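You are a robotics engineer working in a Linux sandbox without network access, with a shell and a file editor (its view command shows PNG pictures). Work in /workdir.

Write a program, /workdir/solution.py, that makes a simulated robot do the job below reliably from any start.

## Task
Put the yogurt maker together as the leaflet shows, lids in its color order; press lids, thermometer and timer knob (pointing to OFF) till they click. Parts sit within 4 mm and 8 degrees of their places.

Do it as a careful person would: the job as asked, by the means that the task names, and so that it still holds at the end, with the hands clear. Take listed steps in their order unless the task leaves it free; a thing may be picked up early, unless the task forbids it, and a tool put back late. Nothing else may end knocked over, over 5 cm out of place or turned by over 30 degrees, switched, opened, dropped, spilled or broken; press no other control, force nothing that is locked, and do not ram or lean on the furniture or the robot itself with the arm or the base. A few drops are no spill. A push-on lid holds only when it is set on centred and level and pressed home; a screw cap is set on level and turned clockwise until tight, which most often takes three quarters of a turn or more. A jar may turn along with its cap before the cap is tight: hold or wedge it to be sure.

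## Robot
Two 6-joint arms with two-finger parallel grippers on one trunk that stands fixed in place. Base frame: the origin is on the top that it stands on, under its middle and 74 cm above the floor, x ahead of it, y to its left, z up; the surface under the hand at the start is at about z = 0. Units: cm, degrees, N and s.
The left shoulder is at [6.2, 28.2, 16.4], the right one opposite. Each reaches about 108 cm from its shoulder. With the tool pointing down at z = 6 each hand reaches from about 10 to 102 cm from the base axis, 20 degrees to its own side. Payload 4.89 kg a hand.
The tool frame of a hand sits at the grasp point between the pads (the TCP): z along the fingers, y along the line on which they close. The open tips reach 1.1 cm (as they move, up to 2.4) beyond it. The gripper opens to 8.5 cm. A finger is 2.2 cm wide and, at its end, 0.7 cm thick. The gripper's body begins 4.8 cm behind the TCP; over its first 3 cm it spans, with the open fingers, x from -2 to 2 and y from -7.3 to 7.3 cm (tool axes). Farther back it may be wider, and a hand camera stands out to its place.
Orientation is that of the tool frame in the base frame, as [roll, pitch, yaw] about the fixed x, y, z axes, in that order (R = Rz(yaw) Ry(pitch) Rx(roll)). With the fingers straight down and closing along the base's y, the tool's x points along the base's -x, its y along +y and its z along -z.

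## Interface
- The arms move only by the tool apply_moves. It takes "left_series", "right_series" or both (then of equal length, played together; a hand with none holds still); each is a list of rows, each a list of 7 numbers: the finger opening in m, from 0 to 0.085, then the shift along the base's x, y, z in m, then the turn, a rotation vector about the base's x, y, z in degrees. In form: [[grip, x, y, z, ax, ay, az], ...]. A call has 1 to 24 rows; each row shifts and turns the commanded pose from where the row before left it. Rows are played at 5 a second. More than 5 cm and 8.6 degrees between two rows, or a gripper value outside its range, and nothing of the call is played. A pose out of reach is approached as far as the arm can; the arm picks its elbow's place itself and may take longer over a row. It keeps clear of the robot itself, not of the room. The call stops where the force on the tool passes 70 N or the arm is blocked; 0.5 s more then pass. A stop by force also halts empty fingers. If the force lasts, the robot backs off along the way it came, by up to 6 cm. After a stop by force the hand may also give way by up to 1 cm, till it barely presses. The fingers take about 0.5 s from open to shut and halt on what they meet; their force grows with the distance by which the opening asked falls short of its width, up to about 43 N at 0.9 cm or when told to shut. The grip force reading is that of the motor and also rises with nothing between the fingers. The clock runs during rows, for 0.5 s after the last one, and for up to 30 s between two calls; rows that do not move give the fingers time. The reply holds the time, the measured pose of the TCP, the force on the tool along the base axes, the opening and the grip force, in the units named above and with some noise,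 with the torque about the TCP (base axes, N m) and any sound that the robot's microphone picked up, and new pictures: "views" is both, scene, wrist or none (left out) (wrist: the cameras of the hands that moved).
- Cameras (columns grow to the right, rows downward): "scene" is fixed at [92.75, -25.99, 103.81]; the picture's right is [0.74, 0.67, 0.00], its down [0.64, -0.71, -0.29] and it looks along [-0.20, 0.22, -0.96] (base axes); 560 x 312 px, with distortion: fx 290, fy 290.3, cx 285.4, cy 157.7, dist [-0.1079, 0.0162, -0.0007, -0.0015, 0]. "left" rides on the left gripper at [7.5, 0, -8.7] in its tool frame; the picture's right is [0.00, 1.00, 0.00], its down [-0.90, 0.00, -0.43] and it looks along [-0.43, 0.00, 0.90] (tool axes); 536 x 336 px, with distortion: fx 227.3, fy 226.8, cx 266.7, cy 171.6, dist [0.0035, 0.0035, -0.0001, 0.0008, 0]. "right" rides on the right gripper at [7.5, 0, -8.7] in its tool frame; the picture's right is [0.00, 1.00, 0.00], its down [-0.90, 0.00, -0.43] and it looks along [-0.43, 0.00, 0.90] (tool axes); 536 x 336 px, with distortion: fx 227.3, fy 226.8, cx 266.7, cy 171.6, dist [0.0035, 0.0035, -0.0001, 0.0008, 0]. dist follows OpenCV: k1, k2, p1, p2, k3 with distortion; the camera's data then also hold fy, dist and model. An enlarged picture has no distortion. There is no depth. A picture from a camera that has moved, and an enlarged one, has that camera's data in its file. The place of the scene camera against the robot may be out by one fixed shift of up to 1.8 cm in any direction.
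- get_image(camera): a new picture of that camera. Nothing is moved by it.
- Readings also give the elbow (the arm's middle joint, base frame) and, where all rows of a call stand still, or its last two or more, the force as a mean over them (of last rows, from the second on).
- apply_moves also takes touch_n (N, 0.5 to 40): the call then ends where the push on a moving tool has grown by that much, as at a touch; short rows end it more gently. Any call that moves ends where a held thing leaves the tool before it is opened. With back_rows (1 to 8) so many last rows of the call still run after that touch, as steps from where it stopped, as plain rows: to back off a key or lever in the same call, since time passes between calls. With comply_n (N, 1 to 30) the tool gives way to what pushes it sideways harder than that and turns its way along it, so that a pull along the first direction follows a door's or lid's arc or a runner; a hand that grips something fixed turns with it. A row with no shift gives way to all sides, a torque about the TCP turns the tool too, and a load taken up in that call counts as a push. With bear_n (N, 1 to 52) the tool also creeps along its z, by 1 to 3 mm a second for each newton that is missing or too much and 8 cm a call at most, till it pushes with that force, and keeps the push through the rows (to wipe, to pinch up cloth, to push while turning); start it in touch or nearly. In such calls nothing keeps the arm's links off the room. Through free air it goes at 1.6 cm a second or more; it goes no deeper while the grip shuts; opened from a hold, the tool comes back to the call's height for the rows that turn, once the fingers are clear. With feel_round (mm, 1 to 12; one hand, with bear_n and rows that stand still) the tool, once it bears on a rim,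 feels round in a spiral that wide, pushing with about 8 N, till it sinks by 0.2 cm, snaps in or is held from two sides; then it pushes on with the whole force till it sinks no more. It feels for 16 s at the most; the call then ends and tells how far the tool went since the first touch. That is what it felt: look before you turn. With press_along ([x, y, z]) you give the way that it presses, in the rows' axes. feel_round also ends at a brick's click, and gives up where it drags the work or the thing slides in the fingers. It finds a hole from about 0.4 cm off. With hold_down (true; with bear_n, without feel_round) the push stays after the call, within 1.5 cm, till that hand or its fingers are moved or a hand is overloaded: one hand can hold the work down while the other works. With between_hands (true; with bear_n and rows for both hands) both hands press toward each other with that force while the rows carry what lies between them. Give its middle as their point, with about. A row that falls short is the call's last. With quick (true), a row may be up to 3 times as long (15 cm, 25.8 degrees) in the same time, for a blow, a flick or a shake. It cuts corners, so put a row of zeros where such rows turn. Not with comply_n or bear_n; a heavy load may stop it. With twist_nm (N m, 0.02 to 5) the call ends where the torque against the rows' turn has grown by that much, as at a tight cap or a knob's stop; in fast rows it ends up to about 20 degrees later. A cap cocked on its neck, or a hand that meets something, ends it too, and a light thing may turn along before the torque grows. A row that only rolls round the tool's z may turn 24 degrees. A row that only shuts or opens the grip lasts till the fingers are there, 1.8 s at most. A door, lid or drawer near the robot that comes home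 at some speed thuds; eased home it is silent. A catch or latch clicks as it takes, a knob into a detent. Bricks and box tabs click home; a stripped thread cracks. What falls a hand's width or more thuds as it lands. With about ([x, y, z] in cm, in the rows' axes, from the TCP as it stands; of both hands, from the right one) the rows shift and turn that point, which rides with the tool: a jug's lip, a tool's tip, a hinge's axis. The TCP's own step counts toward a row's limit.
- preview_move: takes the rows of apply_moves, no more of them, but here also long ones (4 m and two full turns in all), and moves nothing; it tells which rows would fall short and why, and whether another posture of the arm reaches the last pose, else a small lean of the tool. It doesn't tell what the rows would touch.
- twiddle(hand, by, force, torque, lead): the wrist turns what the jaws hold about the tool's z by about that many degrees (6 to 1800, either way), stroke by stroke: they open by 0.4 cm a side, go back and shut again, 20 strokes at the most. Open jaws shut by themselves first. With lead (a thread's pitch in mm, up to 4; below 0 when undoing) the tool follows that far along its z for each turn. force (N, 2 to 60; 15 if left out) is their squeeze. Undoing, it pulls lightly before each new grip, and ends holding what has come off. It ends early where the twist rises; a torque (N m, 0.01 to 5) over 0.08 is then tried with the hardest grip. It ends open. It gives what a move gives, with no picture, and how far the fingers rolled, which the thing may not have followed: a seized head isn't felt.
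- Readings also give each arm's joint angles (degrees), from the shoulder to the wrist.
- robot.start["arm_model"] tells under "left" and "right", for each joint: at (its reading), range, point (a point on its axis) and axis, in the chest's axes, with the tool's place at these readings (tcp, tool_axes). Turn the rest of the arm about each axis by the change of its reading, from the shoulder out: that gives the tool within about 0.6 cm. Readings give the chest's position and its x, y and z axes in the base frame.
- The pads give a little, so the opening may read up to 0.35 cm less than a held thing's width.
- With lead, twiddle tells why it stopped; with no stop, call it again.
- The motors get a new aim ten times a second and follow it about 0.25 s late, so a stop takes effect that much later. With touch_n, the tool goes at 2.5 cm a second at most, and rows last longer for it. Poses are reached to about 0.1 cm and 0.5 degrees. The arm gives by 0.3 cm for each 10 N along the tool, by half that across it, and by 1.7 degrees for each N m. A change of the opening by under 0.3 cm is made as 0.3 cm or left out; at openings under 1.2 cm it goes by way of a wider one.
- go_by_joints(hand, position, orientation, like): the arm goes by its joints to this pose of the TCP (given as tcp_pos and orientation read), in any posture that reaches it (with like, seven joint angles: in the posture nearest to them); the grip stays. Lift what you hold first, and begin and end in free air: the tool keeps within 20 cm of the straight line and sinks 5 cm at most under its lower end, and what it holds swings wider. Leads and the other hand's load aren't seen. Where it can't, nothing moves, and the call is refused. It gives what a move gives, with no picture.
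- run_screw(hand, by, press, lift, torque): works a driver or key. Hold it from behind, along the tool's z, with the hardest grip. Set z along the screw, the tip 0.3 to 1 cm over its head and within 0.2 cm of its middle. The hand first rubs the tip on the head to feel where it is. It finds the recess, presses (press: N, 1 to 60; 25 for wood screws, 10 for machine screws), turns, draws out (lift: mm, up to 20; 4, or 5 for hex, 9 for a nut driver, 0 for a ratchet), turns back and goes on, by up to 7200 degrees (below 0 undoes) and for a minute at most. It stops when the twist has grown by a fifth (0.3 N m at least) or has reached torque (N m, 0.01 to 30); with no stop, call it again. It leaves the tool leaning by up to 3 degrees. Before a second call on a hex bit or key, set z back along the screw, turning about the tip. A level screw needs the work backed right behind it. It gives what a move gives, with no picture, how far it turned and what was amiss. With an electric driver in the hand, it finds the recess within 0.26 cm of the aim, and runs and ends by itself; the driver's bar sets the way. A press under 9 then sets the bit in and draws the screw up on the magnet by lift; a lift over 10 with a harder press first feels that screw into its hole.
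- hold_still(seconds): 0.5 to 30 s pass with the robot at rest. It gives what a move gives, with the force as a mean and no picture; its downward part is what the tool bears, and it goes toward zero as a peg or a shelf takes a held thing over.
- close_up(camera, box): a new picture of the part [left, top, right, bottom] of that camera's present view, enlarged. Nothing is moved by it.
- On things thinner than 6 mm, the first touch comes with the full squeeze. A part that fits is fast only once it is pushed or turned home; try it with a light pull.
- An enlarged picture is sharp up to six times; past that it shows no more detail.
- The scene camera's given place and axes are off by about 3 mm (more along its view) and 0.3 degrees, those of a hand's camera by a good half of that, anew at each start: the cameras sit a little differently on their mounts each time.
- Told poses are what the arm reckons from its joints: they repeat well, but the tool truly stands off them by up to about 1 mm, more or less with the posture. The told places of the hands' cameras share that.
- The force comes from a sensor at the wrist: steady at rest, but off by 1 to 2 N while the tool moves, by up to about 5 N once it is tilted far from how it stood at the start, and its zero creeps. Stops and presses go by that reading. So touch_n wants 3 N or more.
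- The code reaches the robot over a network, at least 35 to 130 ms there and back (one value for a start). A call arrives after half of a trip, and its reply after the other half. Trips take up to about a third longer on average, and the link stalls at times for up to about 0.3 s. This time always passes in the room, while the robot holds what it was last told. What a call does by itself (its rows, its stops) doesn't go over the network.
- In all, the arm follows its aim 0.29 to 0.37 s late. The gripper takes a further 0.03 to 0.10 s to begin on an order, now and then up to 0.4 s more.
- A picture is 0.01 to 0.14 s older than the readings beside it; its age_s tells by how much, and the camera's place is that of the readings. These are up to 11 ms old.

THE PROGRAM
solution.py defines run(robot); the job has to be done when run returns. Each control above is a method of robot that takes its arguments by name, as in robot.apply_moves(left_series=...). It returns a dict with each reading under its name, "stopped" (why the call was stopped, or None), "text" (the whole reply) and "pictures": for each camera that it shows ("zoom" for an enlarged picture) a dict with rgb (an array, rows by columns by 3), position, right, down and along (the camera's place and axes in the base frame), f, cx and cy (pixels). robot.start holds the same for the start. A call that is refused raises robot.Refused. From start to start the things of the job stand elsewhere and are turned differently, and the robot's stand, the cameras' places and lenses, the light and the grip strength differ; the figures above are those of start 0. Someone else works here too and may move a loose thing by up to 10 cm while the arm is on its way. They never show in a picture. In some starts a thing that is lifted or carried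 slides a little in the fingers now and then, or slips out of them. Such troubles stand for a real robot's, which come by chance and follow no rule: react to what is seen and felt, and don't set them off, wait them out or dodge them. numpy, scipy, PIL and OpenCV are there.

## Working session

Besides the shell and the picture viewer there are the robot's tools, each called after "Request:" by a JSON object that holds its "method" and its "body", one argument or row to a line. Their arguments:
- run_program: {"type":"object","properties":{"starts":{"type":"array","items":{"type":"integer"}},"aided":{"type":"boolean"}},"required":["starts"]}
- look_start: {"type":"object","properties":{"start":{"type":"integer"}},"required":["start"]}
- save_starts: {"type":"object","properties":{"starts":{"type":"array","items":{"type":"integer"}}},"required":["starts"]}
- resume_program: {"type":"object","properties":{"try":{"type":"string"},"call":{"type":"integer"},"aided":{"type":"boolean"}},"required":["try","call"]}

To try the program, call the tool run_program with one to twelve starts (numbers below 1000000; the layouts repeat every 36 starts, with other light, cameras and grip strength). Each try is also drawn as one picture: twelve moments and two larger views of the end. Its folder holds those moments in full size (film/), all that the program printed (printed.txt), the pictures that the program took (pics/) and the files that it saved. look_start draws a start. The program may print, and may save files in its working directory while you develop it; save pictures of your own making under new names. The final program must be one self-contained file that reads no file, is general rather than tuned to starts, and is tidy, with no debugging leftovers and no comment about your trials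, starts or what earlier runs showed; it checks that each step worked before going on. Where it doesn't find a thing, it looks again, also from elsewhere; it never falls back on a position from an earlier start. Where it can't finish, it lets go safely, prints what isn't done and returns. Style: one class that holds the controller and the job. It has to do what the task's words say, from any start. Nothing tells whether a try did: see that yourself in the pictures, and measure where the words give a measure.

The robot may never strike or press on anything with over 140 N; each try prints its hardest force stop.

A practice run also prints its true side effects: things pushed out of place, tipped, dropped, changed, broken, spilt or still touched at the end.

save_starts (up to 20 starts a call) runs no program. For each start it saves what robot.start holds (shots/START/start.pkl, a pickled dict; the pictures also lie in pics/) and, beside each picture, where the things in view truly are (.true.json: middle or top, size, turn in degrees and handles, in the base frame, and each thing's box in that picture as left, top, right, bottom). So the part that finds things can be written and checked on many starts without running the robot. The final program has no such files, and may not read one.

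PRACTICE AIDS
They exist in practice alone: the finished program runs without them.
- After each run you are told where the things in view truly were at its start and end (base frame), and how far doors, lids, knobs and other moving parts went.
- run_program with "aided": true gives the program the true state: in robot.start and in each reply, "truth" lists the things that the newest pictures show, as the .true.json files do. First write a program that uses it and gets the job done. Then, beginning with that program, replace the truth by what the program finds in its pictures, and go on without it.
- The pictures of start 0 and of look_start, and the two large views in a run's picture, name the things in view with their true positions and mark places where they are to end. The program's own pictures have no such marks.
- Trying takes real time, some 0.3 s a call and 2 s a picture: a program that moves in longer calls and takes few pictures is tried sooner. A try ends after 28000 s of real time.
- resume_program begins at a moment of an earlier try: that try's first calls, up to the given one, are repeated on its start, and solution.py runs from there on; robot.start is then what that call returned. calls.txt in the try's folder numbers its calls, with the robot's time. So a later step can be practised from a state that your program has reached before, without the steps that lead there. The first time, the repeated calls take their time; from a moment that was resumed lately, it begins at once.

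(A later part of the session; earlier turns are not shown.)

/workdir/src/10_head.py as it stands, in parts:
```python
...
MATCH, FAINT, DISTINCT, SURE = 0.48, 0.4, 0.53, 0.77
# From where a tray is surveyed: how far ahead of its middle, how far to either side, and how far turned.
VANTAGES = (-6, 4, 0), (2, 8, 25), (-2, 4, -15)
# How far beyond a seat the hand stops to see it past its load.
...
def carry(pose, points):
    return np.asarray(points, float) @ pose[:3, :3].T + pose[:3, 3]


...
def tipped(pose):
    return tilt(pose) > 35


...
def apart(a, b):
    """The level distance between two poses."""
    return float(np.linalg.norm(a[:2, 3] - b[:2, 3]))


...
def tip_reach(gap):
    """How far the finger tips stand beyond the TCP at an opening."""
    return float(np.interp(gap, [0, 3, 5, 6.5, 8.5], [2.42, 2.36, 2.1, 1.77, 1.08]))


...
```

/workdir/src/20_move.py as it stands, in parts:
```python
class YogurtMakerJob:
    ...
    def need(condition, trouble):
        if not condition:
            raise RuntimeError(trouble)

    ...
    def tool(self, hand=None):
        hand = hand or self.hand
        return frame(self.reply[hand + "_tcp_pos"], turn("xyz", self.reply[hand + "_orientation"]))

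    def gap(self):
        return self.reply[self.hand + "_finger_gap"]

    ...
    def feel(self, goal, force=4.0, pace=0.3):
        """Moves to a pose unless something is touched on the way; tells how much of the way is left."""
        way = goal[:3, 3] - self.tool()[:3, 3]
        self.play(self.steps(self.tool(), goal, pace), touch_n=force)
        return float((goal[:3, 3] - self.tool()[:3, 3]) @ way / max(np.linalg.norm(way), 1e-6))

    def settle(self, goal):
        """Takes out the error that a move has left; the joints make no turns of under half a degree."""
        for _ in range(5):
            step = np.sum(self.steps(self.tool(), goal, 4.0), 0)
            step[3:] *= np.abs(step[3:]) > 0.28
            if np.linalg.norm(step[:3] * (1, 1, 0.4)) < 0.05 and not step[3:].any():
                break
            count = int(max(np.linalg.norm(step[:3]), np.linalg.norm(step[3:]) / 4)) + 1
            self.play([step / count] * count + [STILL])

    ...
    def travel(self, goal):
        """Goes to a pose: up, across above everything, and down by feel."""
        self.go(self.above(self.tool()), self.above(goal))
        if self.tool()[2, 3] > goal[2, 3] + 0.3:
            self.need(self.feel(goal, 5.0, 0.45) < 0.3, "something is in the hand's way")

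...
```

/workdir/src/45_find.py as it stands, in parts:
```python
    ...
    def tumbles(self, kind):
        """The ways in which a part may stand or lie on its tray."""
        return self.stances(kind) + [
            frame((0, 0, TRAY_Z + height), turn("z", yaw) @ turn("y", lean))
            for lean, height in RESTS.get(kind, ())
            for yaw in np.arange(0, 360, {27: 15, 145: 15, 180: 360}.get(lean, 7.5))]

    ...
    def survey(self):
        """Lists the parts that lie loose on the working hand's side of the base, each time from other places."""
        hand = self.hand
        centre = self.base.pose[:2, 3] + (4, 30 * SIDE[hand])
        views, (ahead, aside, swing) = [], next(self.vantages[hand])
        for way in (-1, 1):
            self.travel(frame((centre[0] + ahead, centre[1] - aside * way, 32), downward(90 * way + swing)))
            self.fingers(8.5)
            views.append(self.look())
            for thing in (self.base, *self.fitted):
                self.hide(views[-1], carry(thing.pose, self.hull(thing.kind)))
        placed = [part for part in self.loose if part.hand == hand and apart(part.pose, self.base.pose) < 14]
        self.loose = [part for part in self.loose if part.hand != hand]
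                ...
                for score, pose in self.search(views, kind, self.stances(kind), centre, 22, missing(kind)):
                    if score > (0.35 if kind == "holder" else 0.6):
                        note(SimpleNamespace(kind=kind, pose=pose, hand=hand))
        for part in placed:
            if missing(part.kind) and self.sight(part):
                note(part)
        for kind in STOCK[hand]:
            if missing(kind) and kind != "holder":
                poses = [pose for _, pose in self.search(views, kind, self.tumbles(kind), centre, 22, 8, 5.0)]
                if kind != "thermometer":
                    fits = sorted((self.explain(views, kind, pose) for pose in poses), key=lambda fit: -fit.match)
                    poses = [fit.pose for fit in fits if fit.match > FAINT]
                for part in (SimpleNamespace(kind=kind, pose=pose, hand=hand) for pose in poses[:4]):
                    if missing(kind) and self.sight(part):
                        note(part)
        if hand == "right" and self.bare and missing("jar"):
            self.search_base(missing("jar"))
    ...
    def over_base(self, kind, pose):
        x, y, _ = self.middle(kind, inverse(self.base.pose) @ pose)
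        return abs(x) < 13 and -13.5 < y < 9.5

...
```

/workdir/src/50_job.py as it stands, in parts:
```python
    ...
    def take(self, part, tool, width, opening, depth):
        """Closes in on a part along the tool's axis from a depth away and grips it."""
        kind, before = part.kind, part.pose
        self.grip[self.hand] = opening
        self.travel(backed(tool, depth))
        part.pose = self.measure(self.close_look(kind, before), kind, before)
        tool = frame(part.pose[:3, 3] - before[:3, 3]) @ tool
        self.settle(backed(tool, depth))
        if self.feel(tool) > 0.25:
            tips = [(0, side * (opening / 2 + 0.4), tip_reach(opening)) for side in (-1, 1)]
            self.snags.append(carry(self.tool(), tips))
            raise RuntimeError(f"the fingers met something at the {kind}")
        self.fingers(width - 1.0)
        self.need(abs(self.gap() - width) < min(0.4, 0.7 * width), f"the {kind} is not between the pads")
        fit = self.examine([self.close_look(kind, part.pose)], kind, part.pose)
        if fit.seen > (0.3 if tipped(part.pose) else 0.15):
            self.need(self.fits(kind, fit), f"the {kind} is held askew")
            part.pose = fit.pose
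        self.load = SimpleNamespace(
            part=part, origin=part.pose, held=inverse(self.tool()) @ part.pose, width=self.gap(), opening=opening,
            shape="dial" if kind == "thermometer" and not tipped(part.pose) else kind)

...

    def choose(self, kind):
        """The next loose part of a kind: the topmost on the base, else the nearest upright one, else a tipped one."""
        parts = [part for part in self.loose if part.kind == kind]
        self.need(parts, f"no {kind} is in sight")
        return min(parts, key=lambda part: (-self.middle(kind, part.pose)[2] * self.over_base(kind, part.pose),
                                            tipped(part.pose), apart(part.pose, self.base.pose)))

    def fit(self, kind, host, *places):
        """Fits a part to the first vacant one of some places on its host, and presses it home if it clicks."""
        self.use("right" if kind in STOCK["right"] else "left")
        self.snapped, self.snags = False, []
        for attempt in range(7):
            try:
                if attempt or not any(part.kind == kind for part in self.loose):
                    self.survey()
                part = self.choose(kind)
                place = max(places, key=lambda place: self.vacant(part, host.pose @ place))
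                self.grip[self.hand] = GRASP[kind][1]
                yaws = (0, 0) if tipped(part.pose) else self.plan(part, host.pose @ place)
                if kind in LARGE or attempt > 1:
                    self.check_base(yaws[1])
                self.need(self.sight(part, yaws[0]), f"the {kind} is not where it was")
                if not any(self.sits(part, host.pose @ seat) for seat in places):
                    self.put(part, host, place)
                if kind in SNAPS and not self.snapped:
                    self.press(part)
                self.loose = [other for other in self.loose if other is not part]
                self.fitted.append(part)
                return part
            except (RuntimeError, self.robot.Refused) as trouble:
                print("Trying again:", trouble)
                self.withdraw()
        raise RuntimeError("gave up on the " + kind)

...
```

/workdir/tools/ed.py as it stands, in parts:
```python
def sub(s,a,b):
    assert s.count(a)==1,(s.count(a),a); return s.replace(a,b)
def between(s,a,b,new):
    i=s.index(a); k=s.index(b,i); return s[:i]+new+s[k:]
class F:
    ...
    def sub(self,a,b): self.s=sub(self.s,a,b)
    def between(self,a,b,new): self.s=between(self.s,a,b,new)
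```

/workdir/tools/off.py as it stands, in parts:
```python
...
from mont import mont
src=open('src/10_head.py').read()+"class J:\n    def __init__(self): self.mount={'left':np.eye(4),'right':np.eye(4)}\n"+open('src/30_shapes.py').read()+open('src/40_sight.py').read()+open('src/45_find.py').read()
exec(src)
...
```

```bash
cd /workdir && cat src/30_shapes.py; cat build.sh x.sh dev/d5.py dev/hook.py; ls runs/040_start27; tail -60 runs/040_start27/log.txt | cut -c1-220
```

```text
    # ---------------------------------------------------------------- shapes

    @staticmethod
    def ring(radius, z, centre=(0, 0), count=40):
        """Points, tangents and outward directions of a level circle."""
        a = (np.arange(count) + 0.5) * 2 * np.pi / count
        out = np.stack([np.cos(a), np.sin(a), 0 * a], 1)
        return np.array([*centre, z]) + radius * out, np.cross(UP, out), out

    @staticmethod
    def line(start, end, out, spacing):
        start, end = np.array(start, float), np.array(end, float)
        length = np.linalg.norm(end - start)
        count = max(1, int(round(length / spacing)))
        points = start + np.outer((np.arange(count) + 0.5) / count, end - start)
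        return points, np.tile((end - start) / length, (count, 1)), np.tile(out, (count, 1))

    def oblong(self, x0, x1, y0, y1, z, spacing, corner=0.2):
        sides = [self.line((x0 + corner, y, z), (x1 - corner, y, z), (0.0, s, 0.0), spacing)
                 for y, s in ((y0, -1), (y1, 1))]
        sides += [self.line((x, y0 + corner, z), (x, y1 - corner, z), (s, 0.0, 0.0), spacing)
                  for x, s in ((x0, -1), (x1, 1))]
        return tuple(np.concatenate(a) for a in zip(*sides))

    @staticmethod
    def wall_shown(curve, eye):
        return np.einsum("ij,ij->i", curve[2], eye - curve[0]) > 0

    @staticmethod
    def only(curve, keep):
        return tuple(a[keep] for a in curve)

    def skirt(self, curve, eye, depth):
        """The outline of a wall that hangs from a curve: its foot where it faces the eye."""
        return curve[0] - np.outer(self.wall_shown(curve, eye) * depth, UP), curve[1], curve[2]

    def flanks(self, radius, z0, z1, eye, centre=(0, 0), spacing=0.25):
        """The two straight outlines of an upright cylinder."""
        d = eye[:2] - centre
        swing = np.arccos(min(1.0, radius / max(np.linalg.norm(d), 1e-6)))
        sides = []
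        for a in np.arctan2(d[1], d[0]) + np.array([-swing, swing]):
            out = np.array([np.cos(a), np.sin(a), 0.0])
            foot = np.array([*centre, 0.0]) + radius * out
            sides.append(self.line(foot + z0 * UP, foot + z1 * UP, out, spacing))
        both = tuple(np.concatenate(a) for a in zip(*sides))
        return self.only(both, np.full(len(both[0]), np.linalg.norm(d) > 0.2 * abs(eye[2] - z1)))

    def drum(self, radius, z0, z1, eye, centre=(0, 0), count=40, fillet=0.0, face=False):
        """The outline of an upright cylinder with rounded edges; with face, all of an end that is in view."""
        curves = [self.flanks(radius, z0 + fillet, z1 - fillet, eye, centre)]
        for z, sign in ((z0, -1), (z1, 1)):
            end, in_view = self.ring(radius - fillet, z - sign * fillet, centre, count), sign * (eye[2] - z) > 0
            points, tangents, outs = self.only(end, self.wall_shown(end, eye) != in_view)
            normals = np.cross(tangents, eye - points) * np.sign(eye[2] - z)
            curves.append((points + fillet * normals / np.linalg.norm(normals, axis=1, keepdims=True), tangents, outs))
            if face and in_view:
                edge = self.ring(radius - 0.3 * fillet, z - 0.3 * sign * fillet, centre, count)
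                curves.append(self.only(edge, self.wall_shown(edge, eye)))
        return tuple(np.concatenate(a) for a in zip(*curves))

    def outline(self, kind, eye, fine=True):
        """The edges of a part as seen from an eye in its frame: points, tangents, outsides, tints."""
        if kind == "base":
            inner = self.oblong(-11.6, 11.6, -8.1, 8.1, RIM_Z, 0.8, 0.8)
            curves = [(self.skirt(self.oblong(-11.99, 11.99, -8.49, 8.49, RIM_Z, 0.8, 0.4), eye, 0.7), "green"),
                      (self.skirt((inner[0], inner[1], -inner[2]), eye, 0.55), "green")]
            hidden = -8.5 - max(0.0, eye[1] + 8.5) * (RIM_Z - PANEL_Z) / (eye[2] - RIM_Z) - 0.2
            for (x0, y0, x1, y1), out, tint in PANEL_EDGES:
                edge = self.line((x0, y0, PANEL_Z - 0.02), (x1, y1, PANEL_Z - 0.02), (*out, 0.0), 0.45)
                curves.append((self.only(edge, edge[0][:, 1] < hidden), tint))
        elif kind == "shaft":
            curves = [(self.ring(PIN_R, SHAFT_H, count=24), "any")]
        elif kind == "rack":
            rims = [self.ring(HOLE_R, PLATE_H, hole, 28) for hole in HOLES]
            rims = [(p, t, -o) for p, t, o in rims] + [self.oblong(-10.6, 10.6, -7.1, 7.1, PLATE_H, 0.7)]
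            curves = [(self.skirt(c, eye, PLATE_T), "any") for c in rims]
        elif kind == "knob":
            curves = [(self.drum(KNOB_R, 0, KNOB_H, eye, count=60, fillet=0.25), "dark"),
                      (self.oblong(0.075, 1.31, -0.156, 0.156, KNOB_H - 0.01, 0.06, 0.08), "light")]
        elif kind == "jar":
            points, tangents, outs = self.ring(MOUTH_R, JAR_H, count=50)
            sideways = np.cross(tangents, eye - points)
            sideways /= np.linalg.norm(sideways, axis=1, keepdims=True)
            curves = [((points + side * LIP_R * sideways, tangents, side * sideways), "any") for side in (1, -1)]
            walls = (self.drum(JAR_R, 0, 5.2, eye, count=60, fillet=0.38),
                     self.drum(HOLLOW_R, BOTTOM_T, 5.2, eye, fillet=0.32))
            curves += [(self.only(wall, (wall[0][:, 2] < top) & fine), "any") for wall, top in zip(walls, (4.5, 2.0))]
        elif kind in LIDS:
            face = self.ring(LID_R - 0.074, LID_H + 0.03, count=60)
            curves = [(self.drum(LID_R, 0, LID_H, eye, count=60, fillet=0.05), LIDS[kind]),
                      (self.only(face, self.wall_shown(face, eye)), "light")]
        elif kind == "cover":
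            curves = [(self.drum(HANDLE_R, COVER_H - 0.15, HANDLE_H, eye, fillet=0.2), "green"),
                      (self.drum(GROMMET_R, COVER_H, GROMMET_H, eye, (GROMMET_X, 0)), "dark")]
        elif kind == "holder":
            curves = [(self.flanks(HOLDER_R, 0.6, HOLDER_H - 0.3, eye), "dark"),
                      (self.ring(BORE_R, HOLDER_H, count=16), "dark"),
                      (self.ring(HOLDER_R, HOLDER_H, count=20), "any")]
        elif kind == "grommet":
            curves = [(self.drum(GROMMET_R, COVER_H - GROMMET_H, 0, eye), "dark")]
        elif kind == "dial":
            tick = self.oblong(1.065, 1.38, -0.045, 0.045, 0.0, 0.08, 0.02)
            curves = [(tuple(a @ turn("z", angle).T for a in tick), "dark") for angle in np.arange(-45, 226, 22.5)]
            curves.append((self.ring(0.16, 0.074, count=16), "dark"))
        else:
            stem = self.flanks(STEM_R, -HEAD_H - STEM_L + 0.3, -HEAD_H - 0.1, eye, spacing=0.2)
            if eye[2] > -HEAD_H:
                behind = (-HEAD_H - stem[0][:, 2]) / (eye[2] - stem[0][:, 2]) * np.linalg.norm(eye[:2])
                stem = self.only(stem, behind > HEAD_R + 0.2)
            curves = [(self.drum(HEAD_R, -HEAD_H, 0, eye, fillet=0.1, face=True), "any"), (stem, "any")]
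        points, tangents, outs = (np.concatenate([c[k] for c, _ in curves]) for k in range(3))
        return points, tangents, outs, np.concatenate([np.full(len(c[0]), t, object) for c, t in curves])

    def patches(self, kind, lying):
        """Places on a part that show (+1) or lack (-1) a colour, in groups of equal weight."""
        def disc(radius, z, centre=(0, 0)):
            return np.concatenate([self.ring(radius * k, z, centre, n)[0] for k, n in ((0.35, 3), (0.75, 8))])

        def round_(radius, z, centre=(0, 0)):
            return self.ring(radius, z, centre, 12)[0]

        if kind == "base":
            groups = [(self.oblong(-11.8, 11.8, -8.3, 8.3, RIM_Z, 2.5)[0], "green", 1),
                      (self.oblong(-10.6, 10.6, -7.1, 7.1, RIM_Z, 4)[0], "green", -1),
                      (self.line((3, -11.6, PANEL_Z), (11, -11.6, PANEL_Z), UP, 1.5)[0], "green", 1)]
            return groups + [(self.line((a, -11.65, PANEL_Z), (b, -11.65, PANEL_Z), UP, 0.9)[0], colour, 1)
                             for colour, (a, b) in LABELS.items()]
        if kind == "rack":
            plate = [(x, y, PLATE_H) for x in (-10, -3.6, 3.6, 10) for y in (-6.4, -3.9, 3.9, 6.4)]
            plate += [(x, 0, PLATE_H) for x in (-9.5, -7.2, 0, 7.2, 9.5)]
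            holes = np.concatenate([self.ring(1.7, PLATE_H, hole, 4)[0] for hole in HOLES])
            return [(np.array(plate), "hole", -1), (holes, "hole", 1)]
        if kind == "knob":
            return [(disc(KNOB_R, KNOB_H), "dark", 1), (round_(KNOB_R + 1.0, KNOB_H), "dark", -1),
                    (self.line((0.3, 0, KNOB_H), (1.3, 0, KNOB_H), UP, 0.25)[0], "line", 1)]
        if kind == "jar" and lying:
            inside = [(0, y, z) for y in (-1.5, -0.5, 0.5, 1.5) for z in (0.8, 2.4, 4.0, 5.6)]
            beside = [(0, y, z) for y in (-3.4, 3.4) for z in (0.5, 2.0, 3.5, 5.0, 6.5)]
            beyond = [(0, y, z) for y in (-1.5, 0, 1.5) for z in (-2.0, JAR_H + 2.0)]
            return [(inside, "glass", 1), (beside + beyond, "glass", -1)]
        if kind == "jar":
            return [(self.ring(MOUTH_R, JAR_H, count=28)[0], "line", 1),
                    (self.ring(MOUTH_R, JAR_H, count=20)[0], "line", 1), (round_(1.4, JAR_H), "line", -1)]
        if kind in LIDS:
            return [(disc(LID_R, LID_H), LIDS[kind], 1), (round_(LID_R - 0.35, LID_H), LIDS[kind], 1),
                    (round_(LID_R + 0.9, LID_H), LIDS[kind], -1)]
        if kind == "cover":
            return [(disc(HANDLE_R, HANDLE_H), "green", 1), (round_(HANDLE_R + 1.6, HANDLE_H), "green", -1),
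                    (self.ring(0.62, GROMMET_H, (GROMMET_X, 0), 8)[0], "dark", 1),
                    (round_(GROMMET_R + 0.8, GROMMET_H, (GROMMET_X, 0)), "dark", -1)]
        if kind == "holder":
            return [(self.ring(0.08, HOLDER_H, count=3)[0], "spot", 1), (round_(0.56, HOLDER_H), "spot", -1)]
        return [(np.concatenate([self.ring(0.9, -HEAD_H / 2, count=6)[0], [-2 * UP]]), "busy", 1)]

#!/bin/bash
cd /workdir; cat src/*.py > solution.py; [ "$1" = final ] || cat dev/hook.py >> solution.py; python3 -c "import ast;ast.parse(open('solution.py').read())" && wc -l solution.py
#!/bin/bash
cd /workdir; cat src/*.py dev/hook.py dev/x0.py $1 > solution.py

# ---- staged drops over the base (practice only); with ORACLE the truth finds the fallen jar
DROP_LIMIT = 4
SETS = []
_Job2 = YogurtMakerJob
class YogurtMakerJob(_Job2):
    rng, count, just = None, 0, False
    def travel(self, goal):
        if self.rng is None: self.rng = np.random.default_rng(int(abs(self.tool()[0, 3] * 1000 + self.tool()[1, 3] * 100)))
        if self.load and self.load.part.kind == "jar" and sys._getframe(1).f_code.co_name == "enter" and not self.just and self.count < DROP_LIMIT and not self.over_base("jar", self.load.origin):
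            self.just = True; self.count += 1
            a, b = self.above(self.tool()), self.above(goal)
            up, across = self.steps(self.tool(), a, 4.0) + [STILL] * 2, self.steps(a, b, 4.0)
            over = [i for i in range(len(across)) if self.over_base("jar", frame(a[:3, 3] + (b - a)[:3, 3] * (i + 0.7) / len(across)))] or [len(across) - 1]
            k = len(up) + int(self.rng.choice(over)) - 1; steps = (up + across + [STILL] * 2)[:k + 3]
            rows = [[(self.grip[self.hand] if i < k else self.load.width + 0.5) / 100, *(float(x) / 100 for x in s[:3]), *map(float, s[3:])] for i, s in enumerate(steps)]
            self.reply = self.robot.apply_moves(**{self.hand + "_series": rows}); print(f"STAGED drop c{self.robot.calls} with {sum(p.kind == 'jar' for p in self.fitted)} fitted")
            self.play([STILL] * 3)
        super().travel(goal)
    def put(self, part, *a):
        super().put(part, *a); self.just = False
    def fit(self, *a):
        if a[0] == "red lid": raise RuntimeError("practice ends here")
        return super().fit(*a)
    def search_base(self, count):
        n = len(self.loose); super().search_base(count)
        print("BASE SEARCH", [f"{carry(inverse(self.base.pose), self.middle('jar', p.pose))} tilt {tilt(p.pose):.0f}" for p in self.loose[n:]])


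# ---- development hooks
import pickle, sys
np.set_printoptions(precision=2, suppress=True, linewidth=200)
NAMES = {"base": "maker base", "rack": "jar rack", "jar": "yogurt jar", "cover": "clear cover", "thermometer": "thermometer",
         "red lid": "red jar lid", "yellow lid": "yellow jar lid", "blue lid": "blue jar lid", "knob": "knob", "dial": "thermometer"}
LOG, VIEWS = [], {}
_print, _out = print, open("log.txt", "w")
def print(*a):
    _print(*a, file=_out, flush=True)
    if not str(a[0]).startswith(("  ", "TAKE", "DONE", "SLID", "SPIRAL")) and "it sank" not in str(a): _print(*a)
_Job = YogurtMakerJob
class YogurtMakerJob(_Job):
    def make_view(self, hand, picture, tool, gap):
        v = super().make_view(hand, picture, tool, gap); v.picture = picture; v.truth = getattr(self.robot, "truth_now", None); v.index = getattr(self.robot, "shots", 0); v.mount = self.mount[hand]
        return v
    def note(self, what, kind, views, fit):
        v = views[-1]; e = ""
        c = carry(fit.pose, {"base": (0, -2.15, 2.85), "rack": (0, 0, 2.3), "jar": (0, 0, 3.4), "cover": (0, 0, 3.85), "thermometer": (0, 0, -2.5), "dial": (0, 0, -2.5), "knob": (0, 0, .8)}.get(kind, (0, 0, .62)))
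        T = [t for t in (v.truth or []) if NAMES.get(kind, "?") in t["name"]]
        t = min(T, key=lambda t: np.linalg.norm(c - t["centre"])) if T else None
        if t: e = f"err {c - t['centre']} yaw {wrap(heading(fit.pose[:3, 0]) - t['yaw']):.1f} truetilt {t['tilt']}"
        print(f"  #{v.index} c{self.robot.calls} {what} {kind} at {fit.pose[:3, 3]} yaw {heading(fit.pose[:3, 0]):.1f} tilt {tilt(fit.pose):.1f} m{fit.match:.2f} s{fit.seen:.2f} {e}")
        LOG.append(dict(what=what, kind=kind, pose=fit.pose, match=fit.match, true=t, index=v.index,
                        views=[dict(hand=v.hand, picture=v.picture, tool=v.tool, gap=v.gap, free=np.packbits(v.free), pose=v.pose, truth=v.truth) for v in views]))
    def refine(self, views, kind, *a, **k):
        fit = super().refine(views, kind, *a, **k); f = sys._getframe(1); who = f.f_code.co_name
        while who in ("measure", "examine", "explain", "<listcomp>", "<genexpr>", "<lambda>"): f = f.f_back; who = f.f_code.co_name
        if who != "puzzle_out" or fit.match > 0.5: self.note(who, kind, views, fit)
        if k.get("mount"): print("  mount", fit.mount[:3, 3], Rotation.from_matrix(fit.mount[:3, :3]).as_rotvec(degrees=True))
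        return fit
    def search(self, views, kind, *a, **k):
        found = super().search(views, kind, *a, **k)
        for score, pose in found: self.note("search-" + sys._getframe(1).f_code.co_name, kind, views, SimpleNamespace(pose=pose, match=score, seen=0))
        return found
    def feel(self, *a, **k):
        left = super().feel(*a, **k); who = sys._getframe(1).f_code.co_name
        if who != "sink" and (left > 0.15 or who == "press"): print(f"  c{self.robot.calls} feel in {who} left {left:.2f} F {self.reply[self.hand + '_wrist_force']}")
        return left
    def sink(self, *a):
        left = super().sink(*a); print(f"  c{self.robot.calls} sink left {left:.2f} F {self.reply[self.hand + '_wrist_force']} T {self.reply[self.hand + '_ft_torque']}"); return left
    def press(self, part):
        z = part.pose[2, 3]; self.robot.peak = 0
        try: super().press(part)
        finally: print(f"  c{self.robot.calls} press peak {self.robot.peak} dz {part.pose[2, 3] - z:.2f} snapped {self.snapped}")
    def sight(self, part, *a):
        ok = super().sight(part, *a)
        if not ok: print(f"  NOT SIGHTED {part.kind} c{self.robot.calls}")
        return ok
    def take(self, part, tool, *a):
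        print(f"TAKE {part.kind} c{self.robot.calls} t={self.reply['time_s']} yaw {self.yaw(tool):.0f} lean {180 - tilt(tool):.0f} room {self.clearance(tool, a[1], self.obstacles(part)):.2f}")
        super().take(part, tool, *a); print("  gap", self.gap(), "held", self.load.held[:3, 3])
    def check_load(self):
        old = self.load.held; super().check_load(); new = self.load.held; d = np.linalg.norm(new[:3, 3] - old[:3, 3])
        print(f"SLID {self.load.part.kind} c{self.robot.calls}" if d > 0.15 else "  load", new[:3, 3] - old[:3, 3], Rotation.from_matrix(new[:3, :3] @ old[:3, :3].T).as_rotvec(degrees=True), "gap", self.gap())
    def fit(self, *a):
        part = super().fit(*a); print(f"DONE {part.kind} c{self.robot.calls} t={self.reply['time_s']} in base {carry(inverse(self.base.pose), part.pose[:3, 3])}")
        STATES[self.robot.calls] = pickle.dumps({k: v for k, v in self.__dict__.items() if k not in ("robot", "reply", "vantages", "bare")})
        return part
STATES = {}
class Spy:
    def __init__(self, robot): self.r = robot; self.start = robot.start; self.Refused = robot.Refused; self.shots = self.calls = self.peak = 0; self.truth_now = None; self.final = {}
    def __getattr__(self, name):
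        f = getattr(self.r, name)
        def g(**k):
            self.calls += 1
            r = f(**k)
            if r.get("pictures"): self.shots += 1; self.truth_now = r.get("truth")
            self.peak = max([self.peak] + [r[h + "_wrist_force"][2] for h in SIDE if h + "_wrist_force" in r])
            heard = [l for l in r["text"].split("\n") if any(w in l.lower() for w in ("sound", "heard", "snap", "click", "thud", "crack"))]
            if heard: print("  HEARD" if heard == ["heard: snap"] else f"HEARD c{self.calls}", r.get("time_s"), heard)
            if k.get("feel_round"): print(f"SPIRAL c{self.calls}", [l for l in r["text"].split("\n") if not l.startswith(("left_", "right_", "chest", "time_s", "stops so far"))])
            if r.get("stopped") and "as much as was asked" not in r["stopped"]: print(f"STOP c{self.calls}", r.get("time_s"), r["stopped"])
            return r
        return g
def run(robot):
    try:
        YogurtMakerJob(Spy(robot)).run()
    except Exception:
        import traceback; print("CRASH", traceback.format_exc()[-700:])
    finally:
        pickle.dump(LOG, open("log.pkl", "wb")); pickle.dump(STATES, open("states.pkl", "wb"))
calls.txt
film
film.png
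log.pkl
log.txt
pics
printed.txt
solution.py
states.pkl
  #239 c731 survey jar at [ 79.31 -42.96   2.9 ] yaw 67.0 tilt 90.0 m0.22 s1.00 err [  3.54 -19.93  -0.4 ] yaw 99.0 truetilt 100
  #239 c731 survey jar at [ 80.02 -42.28   1.54] yaw 62.5 tilt 88.3 m0.28 s1.00 err [  3.9  -19.12  -1.66] yaw 94.5 truetilt 100
  #239 c731 survey jar at [ 79.32 -37.95   2.9 ] yaw -52.2 tilt 90.0 m0.25 s1.00 err [  4.3  -20.74  -0.4 ] yaw -20.2 truetilt 100
  #239 c731 survey jar at [ 78.99 -38.24   3.63] yaw 128.3 tilt 92.8 m0.26 s1.00 err [  4.07 -20.94   0.17] yaw 160.3 truetilt 100
  #239 c731 survey jar at [ 82.76 -31.17   2.1 ] yaw 127.0 tilt 66.0 m0.19 s1.00 err [ 3.79 -8.79  0.18] yaw 159.0 truetilt 100
  #239 c731 survey jar at [ 82.24 -31.92   1.34] yaw 123.9 tilt 58.8 m0.21 s1.00 err [ 3.52 -9.61 -0.2 ] yaw 155.9 truetilt 100
  #245 c738 search-puzzle_out jar at [ 78.36 -16.72   2.9 ] yaw -112.5 tilt 90.0 m0.67 s0.00 err [-0.04  0.04 -0.4 ] yaw -80.5 truetilt 100
  #245 c738 search-puzzle_out jar at [ 75.86 -22.97   2.9 ] yaw 67.5 tilt 90.0 m0.66 s0.00 err [ 0.06  0.07 -0.4 ] yaw 99.5 truetilt 100
  #245 c738 search-puzzle_out jar at [ 79.23 -17.47   2.9 ] yaw -127.5 tilt 90.0 m0.60 s0.00 err [ 0.06 -0.27 -0.4 ] yaw -95.5 truetilt 100
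  #245 c738 search-puzzle_out jar at [ 78.23 -17.72   2.9 ] yaw -120.0 tilt 90.0 m0.58 s0.00 err [-0.57 -0.77 -0.4 ] yaw -88.0 truetilt 100
  #245 c738 search-puzzle_out jar at [ 74.98 -23.47   2.9 ] yaw 60.0 tilt 90.0 m0.56 s0.00 err [-0.42 -0.63 -0.4 ] yaw 92.0 truetilt 100
  #245 c738 search-puzzle_out jar at [ 76.36 -23.85   2.9 ] yaw 75.0 tilt 90.0 m0.56 s0.00 err [ 0.14 -0.66 -0.4 ] yaw 107.0 truetilt 100
  #245 c738 puzzle_out jar at [ 78.73 -16.82   3.59] yaw 63.6 tilt 97.6 m0.62 s1.00 err [ 0.17  0.04 -0.15] yaw 95.6 truetilt 100
  #245 c738 puzzle_out jar at [ 75.83 -22.91   2.56] yaw 65.1 tilt 78.8 m0.50 s1.00 err [ 0.14  0.01 -0.08] yaw 97.1 truetilt 100
  #245 c738 puzzle_out jar at [ 78.73 -16.82   3.6 ] yaw 63.5 tilt 97.6 m0.62 s1.00 err [ 0.17  0.04 -0.15] yaw 95.5 truetilt 100
  #245 c738 puzzle_out jar at [ 78.63 -16.78   3.64] yaw 66.1 tilt 98.1 m0.63 s1.00 err [ 0.14  0.05 -0.15] yaw 98.1 truetilt 100
  #245 c738 puzzle_out jar at [ 75.81 -22.88   2.51] yaw 63.2 tilt 77.4 m0.52 s1.00 err [ 0.14  0.02 -0.05] yaw 95.2 truetilt 100
  #248 c745 search-puzzle_out jar at [ 78.23 -16.65   2.9 ] yaw -112.5 tilt 90.0 m0.67 s0.00 err [-0.17  0.11 -0.4 ] yaw -80.5 truetilt 100
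  #248 c745 search-puzzle_out jar at [ 75.86 -23.03   2.9 ] yaw 67.5 tilt 90.0 m0.67 s0.00 err [ 0.06  0.01 -0.4 ] yaw 99.5 truetilt 100
  #248 c745 search-puzzle_out jar at [ 79.11 -17.15   2.9 ] yaw -120.0 tilt 90.0 m0.62 s0.00 err [ 0.31 -0.2  -0.4 ] yaw -88.0 truetilt 100
  #248 c745 search-puzzle_out jar at [ 78.11 -17.65   2.9 ] yaw -120.0 tilt 90.0 m0.59 s0.00 err [-0.69 -0.7  -0.4 ] yaw -88.0 truetilt 100
  #248 c745 search-puzzle_out jar at [ 74.98 -23.53   2.9 ] yaw 60.0 tilt 90.0 m0.57 s0.00 err [-0.42 -0.68 -0.4 ] yaw 92.0 truetilt 100
  #248 c745 search-puzzle_out jar at [ 76.36 -23.9    2.9 ] yaw 75.0 tilt 90.0 m0.56 s0.00 err [ 0.14 -0.72 -0.4 ] yaw 107.0 truetilt 100
  #248 c745 puzzle_out jar at [ 78.68 -16.73   3.97] yaw 69.2 tilt 99.5 m0.63 s1.00 err [0.18 0.13 0.11] yaw 101.2 truetilt 100
  #248 c745 puzzle_out jar at [ 78.66 -16.78   3.91] yaw 68.9 tilt 100.5 m0.74 s1.00 err [ 0.17  0.08 -0.01] yaw 100.9 truetilt 100
  NOT SIGHTED jar c745
  #254 c760 search-puzzle_out jar at [58.44  4.88  2.1 ] yaw 97.5 tilt 66.0 m0.54 s0.00 err [-1.77  2.16 -2.12] yaw -80.5 truetilt 0
  #254 c760 search-puzzle_out jar at [58.56  3.88  2.1 ] yaw 97.5 tilt 66.0 m0.52 s0.00 err [-1.64  1.16 -2.12] yaw -80.5 truetilt 0
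  #254 c760 search-puzzle_out jar at [57.19  9.88  2.9 ] yaw -60.0 tilt 90.0 m0.48 s0.00 err [-0.91  1.13 -2.7 ] yaw 122.0 truetilt 0
  #254 c760 search-puzzle_out jar at [56.44  9.    2.9 ] yaw -45.0 tilt 90.0 m0.48 s0.00 err [-0.96  0.8  -2.7 ] yaw 137.0 truetilt 0
  #254 c760 search-puzzle_out jar at [57.81 10.88  2.9 ] yaw -82.5 tilt 90.0 m0.48 s0.00 err [-1.54  1.71 -2.7 ] yaw 99.5 truetilt 0
  #254 c760 search-puzzle_out jar at [57.31  5.13  2.1 ] yaw 82.5 tilt 66.0 m0.47 s0.00 err [-2.08  2.41 -2.12] yaw -95.5 truetilt 0
  NOT SIGHTED jar c760
  #257 c767 search-puzzle_out jar at [ 67.14 -15.05   2.1 ] yaw -90.0 tilt 66.0 m0.71 s0.00 err [ 0.14 -0.45  0.18] yaw 141.0 truetilt 71
  #257 c767 search-puzzle_out jar at [ 67.01 -21.67   2.1 ] yaw 90.0 tilt 66.0 m0.67 s0.00 err [ 0.01 -0.87  0.18] yaw -39.0 truetilt 71
  #257 c767 search-puzzle_out jar at [ 66.89 -16.05   2.1 ] yaw -82.5 tilt 66.0 m0.66 s0.00 err [ 0.3  -1.43  0.18] yaw 148.5 truetilt 71
  #257 c767 search-puzzle_out jar at [ 67.89 -15.8    2.1 ] yaw -105.0 tilt 66.0 m0.64 s0.00 err [ 0.09 -1.1   0.18] yaw 126.0 truetilt 71
  #257 c767 search-puzzle_out jar at [ 66.01 -21.8    2.1 ] yaw 75.0 tilt 66.0 m0.63 s0.00 err [-0.18 -1.1   0.18] yaw -54.0 truetilt 71
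  #257 c767 search-puzzle_out jar at [ 65.89 -15.55   2.1 ] yaw -75.0 tilt 66.0 m0.62 s0.00 err [-0.31 -0.85  0.18] yaw 156.0 truetilt 71
  NOT SIGHTED jar c767
BASE SEARCH []
  #258 c769 search-check_base base at [63.31 -1.55  0.  ] yaw 87.0 tilt 0.0 m0.55 s0.00 err [ 0.16  0.04 -0.05] yaw 0.0 truetilt 0
  #258 c769 check_base base at [63.33 -1.54  0.  ] yaw 87.2 tilt 0.0 m0.91 s0.79 err [ 0.18  0.05 -0.05] yaw 0.2 truetilt 0
  #258 c769 check_base base at [63.33 -1.54  0.  ] yaw 87.2 tilt 0.0 m0.91 s0.79 err [ 0.18  0.05 -0.05] yaw 0.2 truetilt 0
  #261 c775 search-puzzle_out jar at [ 67.39 -14.47   2.21] yaw -94.3 tilt 70.9 m0.74 s0.00 err [0.17 0.03 0.02] yaw 136.7 truetilt 71
  #261 c775 search-puzzle_out jar at [ 67.14 -15.84   2.1 ] yaw -90.0 tilt 66.0 m0.70 s0.00 err [ 0.14 -1.25  0.18] yaw 141.0 truetilt 71
  #261 c775 search-puzzle_out jar at [ 66.64 -21.84   2.1 ] yaw 82.5 tilt 66.0 m0.66 s0.00 err [ 0.04 -1.06  0.18] yaw -46.5 truetilt 71
  #261 c775 search-puzzle_out jar at [ 68.14 -15.97   2.1 ] yaw -112.5 tilt 66.0 m0.63 s0.00 err [-0.05 -1.14  0.18] yaw 118.5 truetilt 71
  #261 c775 search-puzzle_out jar at [ 67.89 -21.84   2.1 ] yaw 105.0 tilt 66.0 m0.63 s0.00 err [ 0.08 -1.14  0.18] yaw -24.0 truetilt 71
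  #261 c775 search-puzzle_out jar at [ 66.14 -15.59   2.1 ] yaw -75.0 tilt 66.0 m0.62 s0.00 err [-0.06 -0.89  0.18] yaw 156.0 truetilt 71
  #261 c775 puzzle_out jar at [ 67.37 -14.4    2.21] yaw -94.4 tilt 70.9 m0.76 s1.00 err [0.15 0.1  0.02] yaw 136.6 truetilt 71
  #261 c775 puzzle_out jar at [ 67.37 -14.4    2.23] yaw -94.4 tilt 70.9 m0.76 s1.00 err [0.15 0.1  0.04] yaw 136.6 truetilt 71
  #261 c775 puzzle_out jar at [ 67.37 -14.4    2.23] yaw -94.1 tilt 70.9 m0.76 s1.00 err [0.15 0.1  0.04] yaw 136.9 truetilt 71
  #261 c775 puzzle_out jar at [ 67.37 -14.4    2.23] yaw -93.4 tilt 70.9 m0.76 s1.00 err [0.15 0.1  0.04] yaw 137.6 truetilt 71
  #261 c775 puzzle_out jar at [ 67.37 -14.4    2.21] yaw -94.4 tilt 70.9 m0.77 s1.00 err [0.15 0.1  0.02] yaw 136.6 truetilt 71
  #261 c775 puzzle_out jar at [ 67.37 -14.4    2.23] yaw -94.4 tilt 70.9 m0.76 s1.00 err [0.15 0.1  0.04] yaw 136.6 truetilt 71
TAKE jar c775 t=1870.2 yaw -94 lean 10 room 1.64
  c778 feel in travel left 0.60 F [-0.3, 0.0, 1.2]
Trying again: something is in the hand's way
Not finished: gave up on the jar. Not fitted: jar, jar, jar, cover, red lid, red lid, yellow lid, yellow lid, blue lid, blue lid, thermometer.
```

```bash
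cd /workdir && grep -v "search-\|  #" runs/040_start27/log.txt | tail -70 | cut -c1-200; cat runs/040_start27/printed.txt | tail -20
```

```text
TAKE jar c253 t=511.2 yaw -40 lean 0 room 1.27
  gap 4.72 held [0.   0.11 5.88]
SLID jar c263 [-0.09 -0.15  0.  ] [ 0. -0.  0.] gap 4.72
  load [0.01 0.06 0.  ] [-0.  0. -0.] gap 4.72
  c273 sink left 0.05 F [-0.4, -0.2, 0.1] T [0.01, -0.05, -0.01]
DONE jar c276 t=542.9 in base [ 7.12 -4.06  2.18]
TAKE jar c278 t=546.7 yaw -40 lean 0 room 1.26
  gap 4.72 held [-0.04  0.07  5.96]
STAGED drop c286 with 2 fitted
Trying again: the jar slipped out of the fingers
TAKE jar c312 t=633.9 yaw 0 lean 0 room 3.67
  gap 4.81 held [-0.05  0.08  5.95]
  load [0.03 0.07 0.  ] [0. 0. 0.] gap 4.81
  load [-0.07 -0.03  0.  ] [-0.  0.  0.] gap 4.81
  c333 sink left 0.05 F [-0.4, 0.2, -0.3] T [-0.02, -0.07, 0.01]
DONE jar c336 t=666.4 in base [0.02 3.76 2.18]
TAKE jar c338 t=670.4 yaw 0 lean 0 room 9.00
  gap 4.81 held [-0.03  0.06  5.9 ]
STAGED drop c351 with 3 fitted
Trying again: the jar slipped out of the fingers
  NOT SIGHTED jar c382
  NOT SIGHTED jar c389
  NOT SIGHTED jar c396
  NOT SIGHTED jar c411
  NOT SIGHTED jar c418
  NOT SIGHTED jar c425
BASE SEARCH []
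TAKE jar c432 t=914.2 yaw -94 lean 10 room 1.60
  c435 feel in travel left 1.07 F [-0.7, 0.4, 0.8]
Trying again: something is in the hand's way
  NOT SIGHTED jar c465
  NOT SIGHTED jar c480
  NOT SIGHTED jar c487
  NOT SIGHTED jar c494
BASE SEARCH []
TAKE jar c502 t=1110.9 yaw -94 lean 10 room 1.63
  c505 feel in travel left 0.93 F [-1.0, 1.1, 1.3]
Trying again: something is in the hand's way
  NOT SIGHTED jar c535
  NOT SIGHTED jar c550
  NOT SIGHTED jar c557
  NOT SIGHTED jar c564
BASE SEARCH []
TAKE jar c572 t=1305.8 yaw -94 lean 10 room 1.66
  c575 feel in travel left 0.70 F [-0.6, 0.7, 1.2]
Trying again: something is in the hand's way
  NOT SIGHTED jar c605
  NOT SIGHTED jar c612
  NOT SIGHTED jar c627
  NOT SIGHTED jar c634
  NOT SIGHTED jar c641
BASE SEARCH []
TAKE jar c649 t=1519.3 yaw -94 lean 10 room 1.64
  c652 feel in travel left 0.75 F [-0.2, 0.7, 0.4]
Trying again: something is in the hand's way
  NOT SIGHTED jar c682
  NOT SIGHTED jar c697
  NOT SIGHTED jar c704
BASE SEARCH []
TAKE jar c712 t=1695.7 yaw -94 lean 10 room 1.64
  c715 feel in travel left 0.68 F [-0.6, 0.0, 0.7]
Trying again: something is in the hand's way
  NOT SIGHTED jar c745
  NOT SIGHTED jar c760
  NOT SIGHTED jar c767
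BASE SEARCH []
TAKE jar c775 t=1870.2 yaw -94 lean 10 room 1.64
  c778 feel in travel left 0.60 F [-0.3, 0.0, 1.2]
Trying again: something is in the hand's way
Not finished: gave up on the jar. Not fitted: jar, jar, jar, cover, red lid, red lid, yellow lid, yellow lid, blue lid, blue lid, thermometer.
BASE SEARCH ['[ 0.98 -4.74  6.22] tilt 45']
STAGED drop c234 with 1 fitted
Trying again: the jar slipped out of the fingers
STAGED drop c286 with 2 fitted
Trying again: the jar slipped out of the fingers
STAGED drop c351 with 3 fitted
Trying again: the jar slipped out of the fingers
BASE SEARCH []
Trying again: something is in the hand's way
BASE SEARCH []
Trying again: something is in the hand's way
BASE SEARCH []
Trying again: something is in the hand's way
BASE SEARCH []
Trying again: something is in the hand's way
BASE SEARCH []
Trying again: something is in the hand's way
BASE SEARCH []
Trying again: something is in the hand's way
Not finished: gave up on the jar. Not fitted: jar, jar, jar, cover, red lid, red lid, yellow lid, yellow lid, blue lid, blue lid, thermometer.
```

View /workdir/runs/040_start27/film.png

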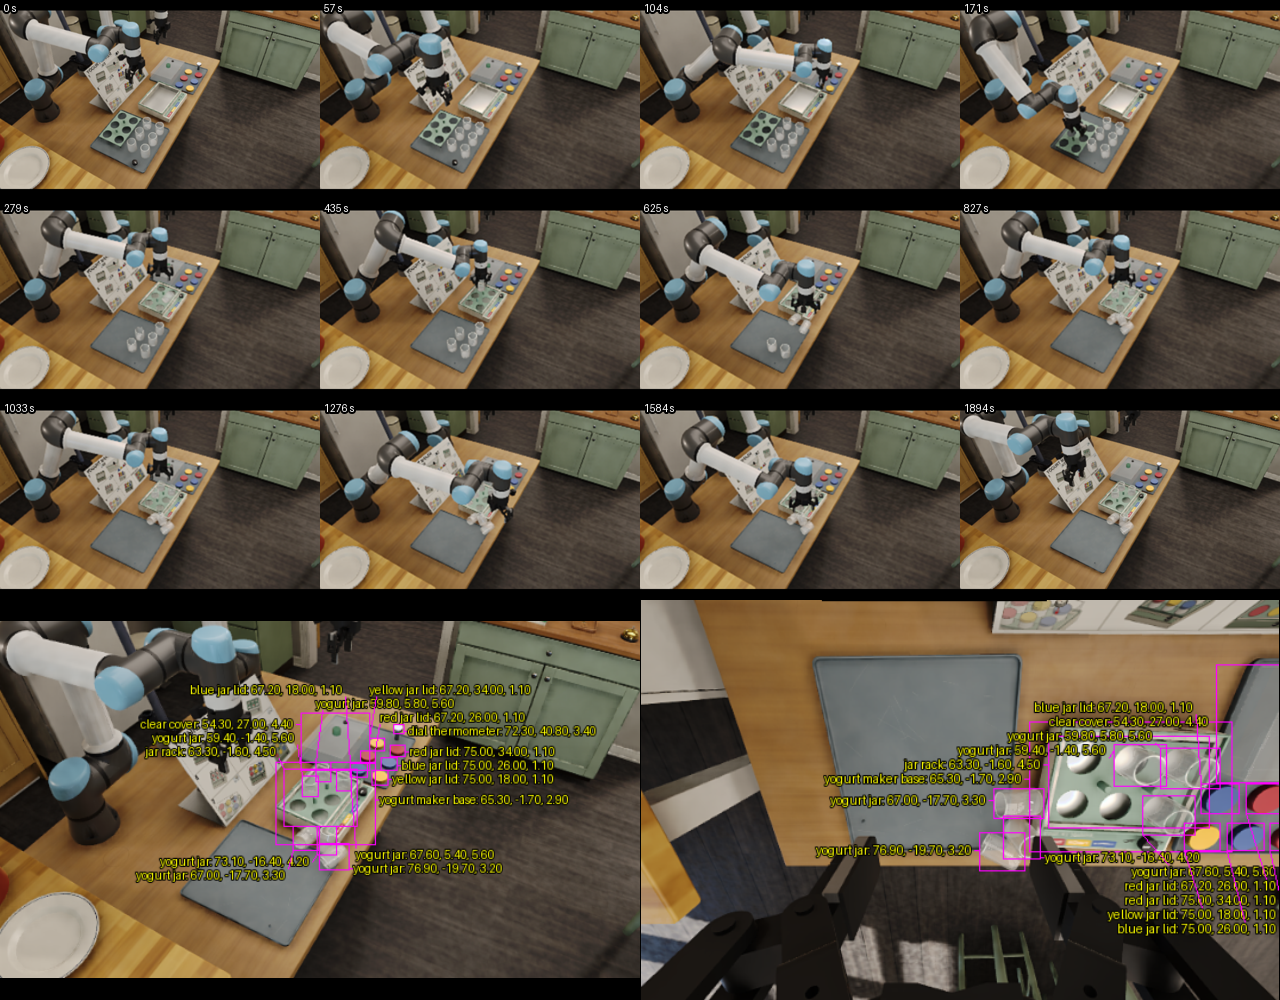

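```bash
cd /workdir && grep -h "feel in travel\|feel in take" runs/03[4-6]_*/log.txt | cut -c1-90 | head -20; cat > /tmp/e.py <<'EOF'
exec(open("tools/ed.py").read())
with F("src/20_move.py") as f:
    f.sub('''    def settle(self, goal):''', '''    def close_in(self, goal, force=4.0, pace=0.3):
        """Moves to a pose by feel; where the way is barred, the finger tips mark an obstacle."""
        if self.feel(goal, force, pace) > 0.25:
            tips = [(0, side * (self.gap() / 2 + 0.4), tip_reach(self.gap())) for side in (-1, 1)]
            self.snags.append(carry(self.tool(), tips))
            raise RuntimeError("something is in the hand's way")

    def settle(self, goal):''')
    f.sub('''            self.need(self.feel(goal, 5.0, 0.45) < 0.3, "something is in the hand's way")''', '''            self.close_in(goal, 5.0, 0.45)''')
with F("src/50_job.py") as f:
    f.sub('''        if self.feel(tool) > 0.25:
            tips = [(0, side * (opening / 2 + 0.4), tip_reach(opening)) for side in (-1, 1)]
            self.snags.append(carry(self.tool(), tips))
            raise RuntimeError(f"the fingers met something at the {kind}")
''', '''        self.close_in(tool)
''')
    f.between('''    def choose(self, kind):''', '''    def fit(self, kind, host, *places):''', '''    def choose(self, kind):
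        """The next loose part of a kind: the topmost on the base, else upright before tipped, free before barred."""
        def rank(part):
            middle = self.middle(kind, part.pose)
            barred = sum(np.linalg.norm(tips.mean(0)[:2] - middle[:2]) < 3 for tips in self.snags)
            return (-middle[2] * self.over_base(kind, part.pose), tipped(part.pose), barred,
                    apart(part.pose, self.base.pose))

        parts = [part for part in self.loose if part.kind == kind]
        self.need(parts, f"no {kind} is in sight")
        return min(parts, key=rank)

''')
with F("src/10_head.py") as f:
    f.sub('''# From where a tray is surveyed: how far ahead of its middle, how far to either side, and how far turned.
VANTAGES = (-6, 4, 0), (2, 8, 25), (-2, 4, -15)''', '''# How a tray is surveyed: from how far ahead of its middle, how far to either side and how far turned, and how widely.
VANTAGES = (-6, 4, 0, 22), (2, 8, 25, 22), (-2, 4, -15, 22), (-6, 4, 0, 30)''')
with F("src/45_find.py") as f:
    f.sub("(ahead, aside, swing) = ", "(ahead, aside, swing, reach) = ")
    f.sub("self.tumbles(kind), centre, 22, 8, 5.0)", "self.tumbles(kind), centre, reach, 8, 5.0)")
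EOF
cat tools/ed.py; python3 /tmp/e.py && grep -n "def choose" -A16 src/50_job.py
```

```text
  c335 feel in travel left 0.16 F [-0.3, 0.2, 0.8]
  c402 feel in travel left 0.17 F [-0.6, -0.2, 1.1]
  c395 feel in travel left 0.17 F [0.4, -0.2, 0.6]
  c31 feel in travel left 0.15 F [0.1, -0.5, 0.3]
  c476 feel in travel left 0.16 F [-0.6, -0.1, -0.2]
def sub(s,a,b):
    assert s.count(a)==1,(s.count(a),a); return s.replace(a,b)
def between(s,a,b,new):
    i=s.index(a); k=s.index(b,i); return s[:i]+new+s[k:]
class F:
    def __init__(self,p): self.p=p
    def __enter__(self): self.s=open(self.p).read(); return self
    def __exit__(self,t,*a):
        if t is None: open(self.p,'w').write(self.s)
    def sub(self,a,b): self.s=sub(self.s,a,b)
    def between(self,a,b,new): self.s=between(self.s,a,b,new)
267:    def choose(self, kind):
268-        """The next loose part of a kind: the topmost on the base, else upright before tipped, free before barred."""
269-        def rank(part):
270-            middle = self.middle(kind, part.pose)
271-            barred = sum(np.linalg.norm(tips.mean(0)[:2] - middle[:2]) < 3 for tips in self.snags)
272-            return (-middle[2] * self.over_base(kind, part.pose), tipped(part.pose), barred,
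273-                    apart(part.pose, self.base.pose))
274-
275-        parts = [part for part in self.loose if part.kind == kind]
276-        self.need(parts, f"no {kind} is in sight")
277-        return min(parts, key=rank)
278-
279-    def fit(self, kind, host, *places):
280-        """Fits a part to the first vacant one of some places on its host, and presses it home if it clicks."""
281-        self.use("right" if kind in STOCK["right"] else "left")
282-        self.snapped, self.snags = False, []
283-        for attempt in range(7):
```

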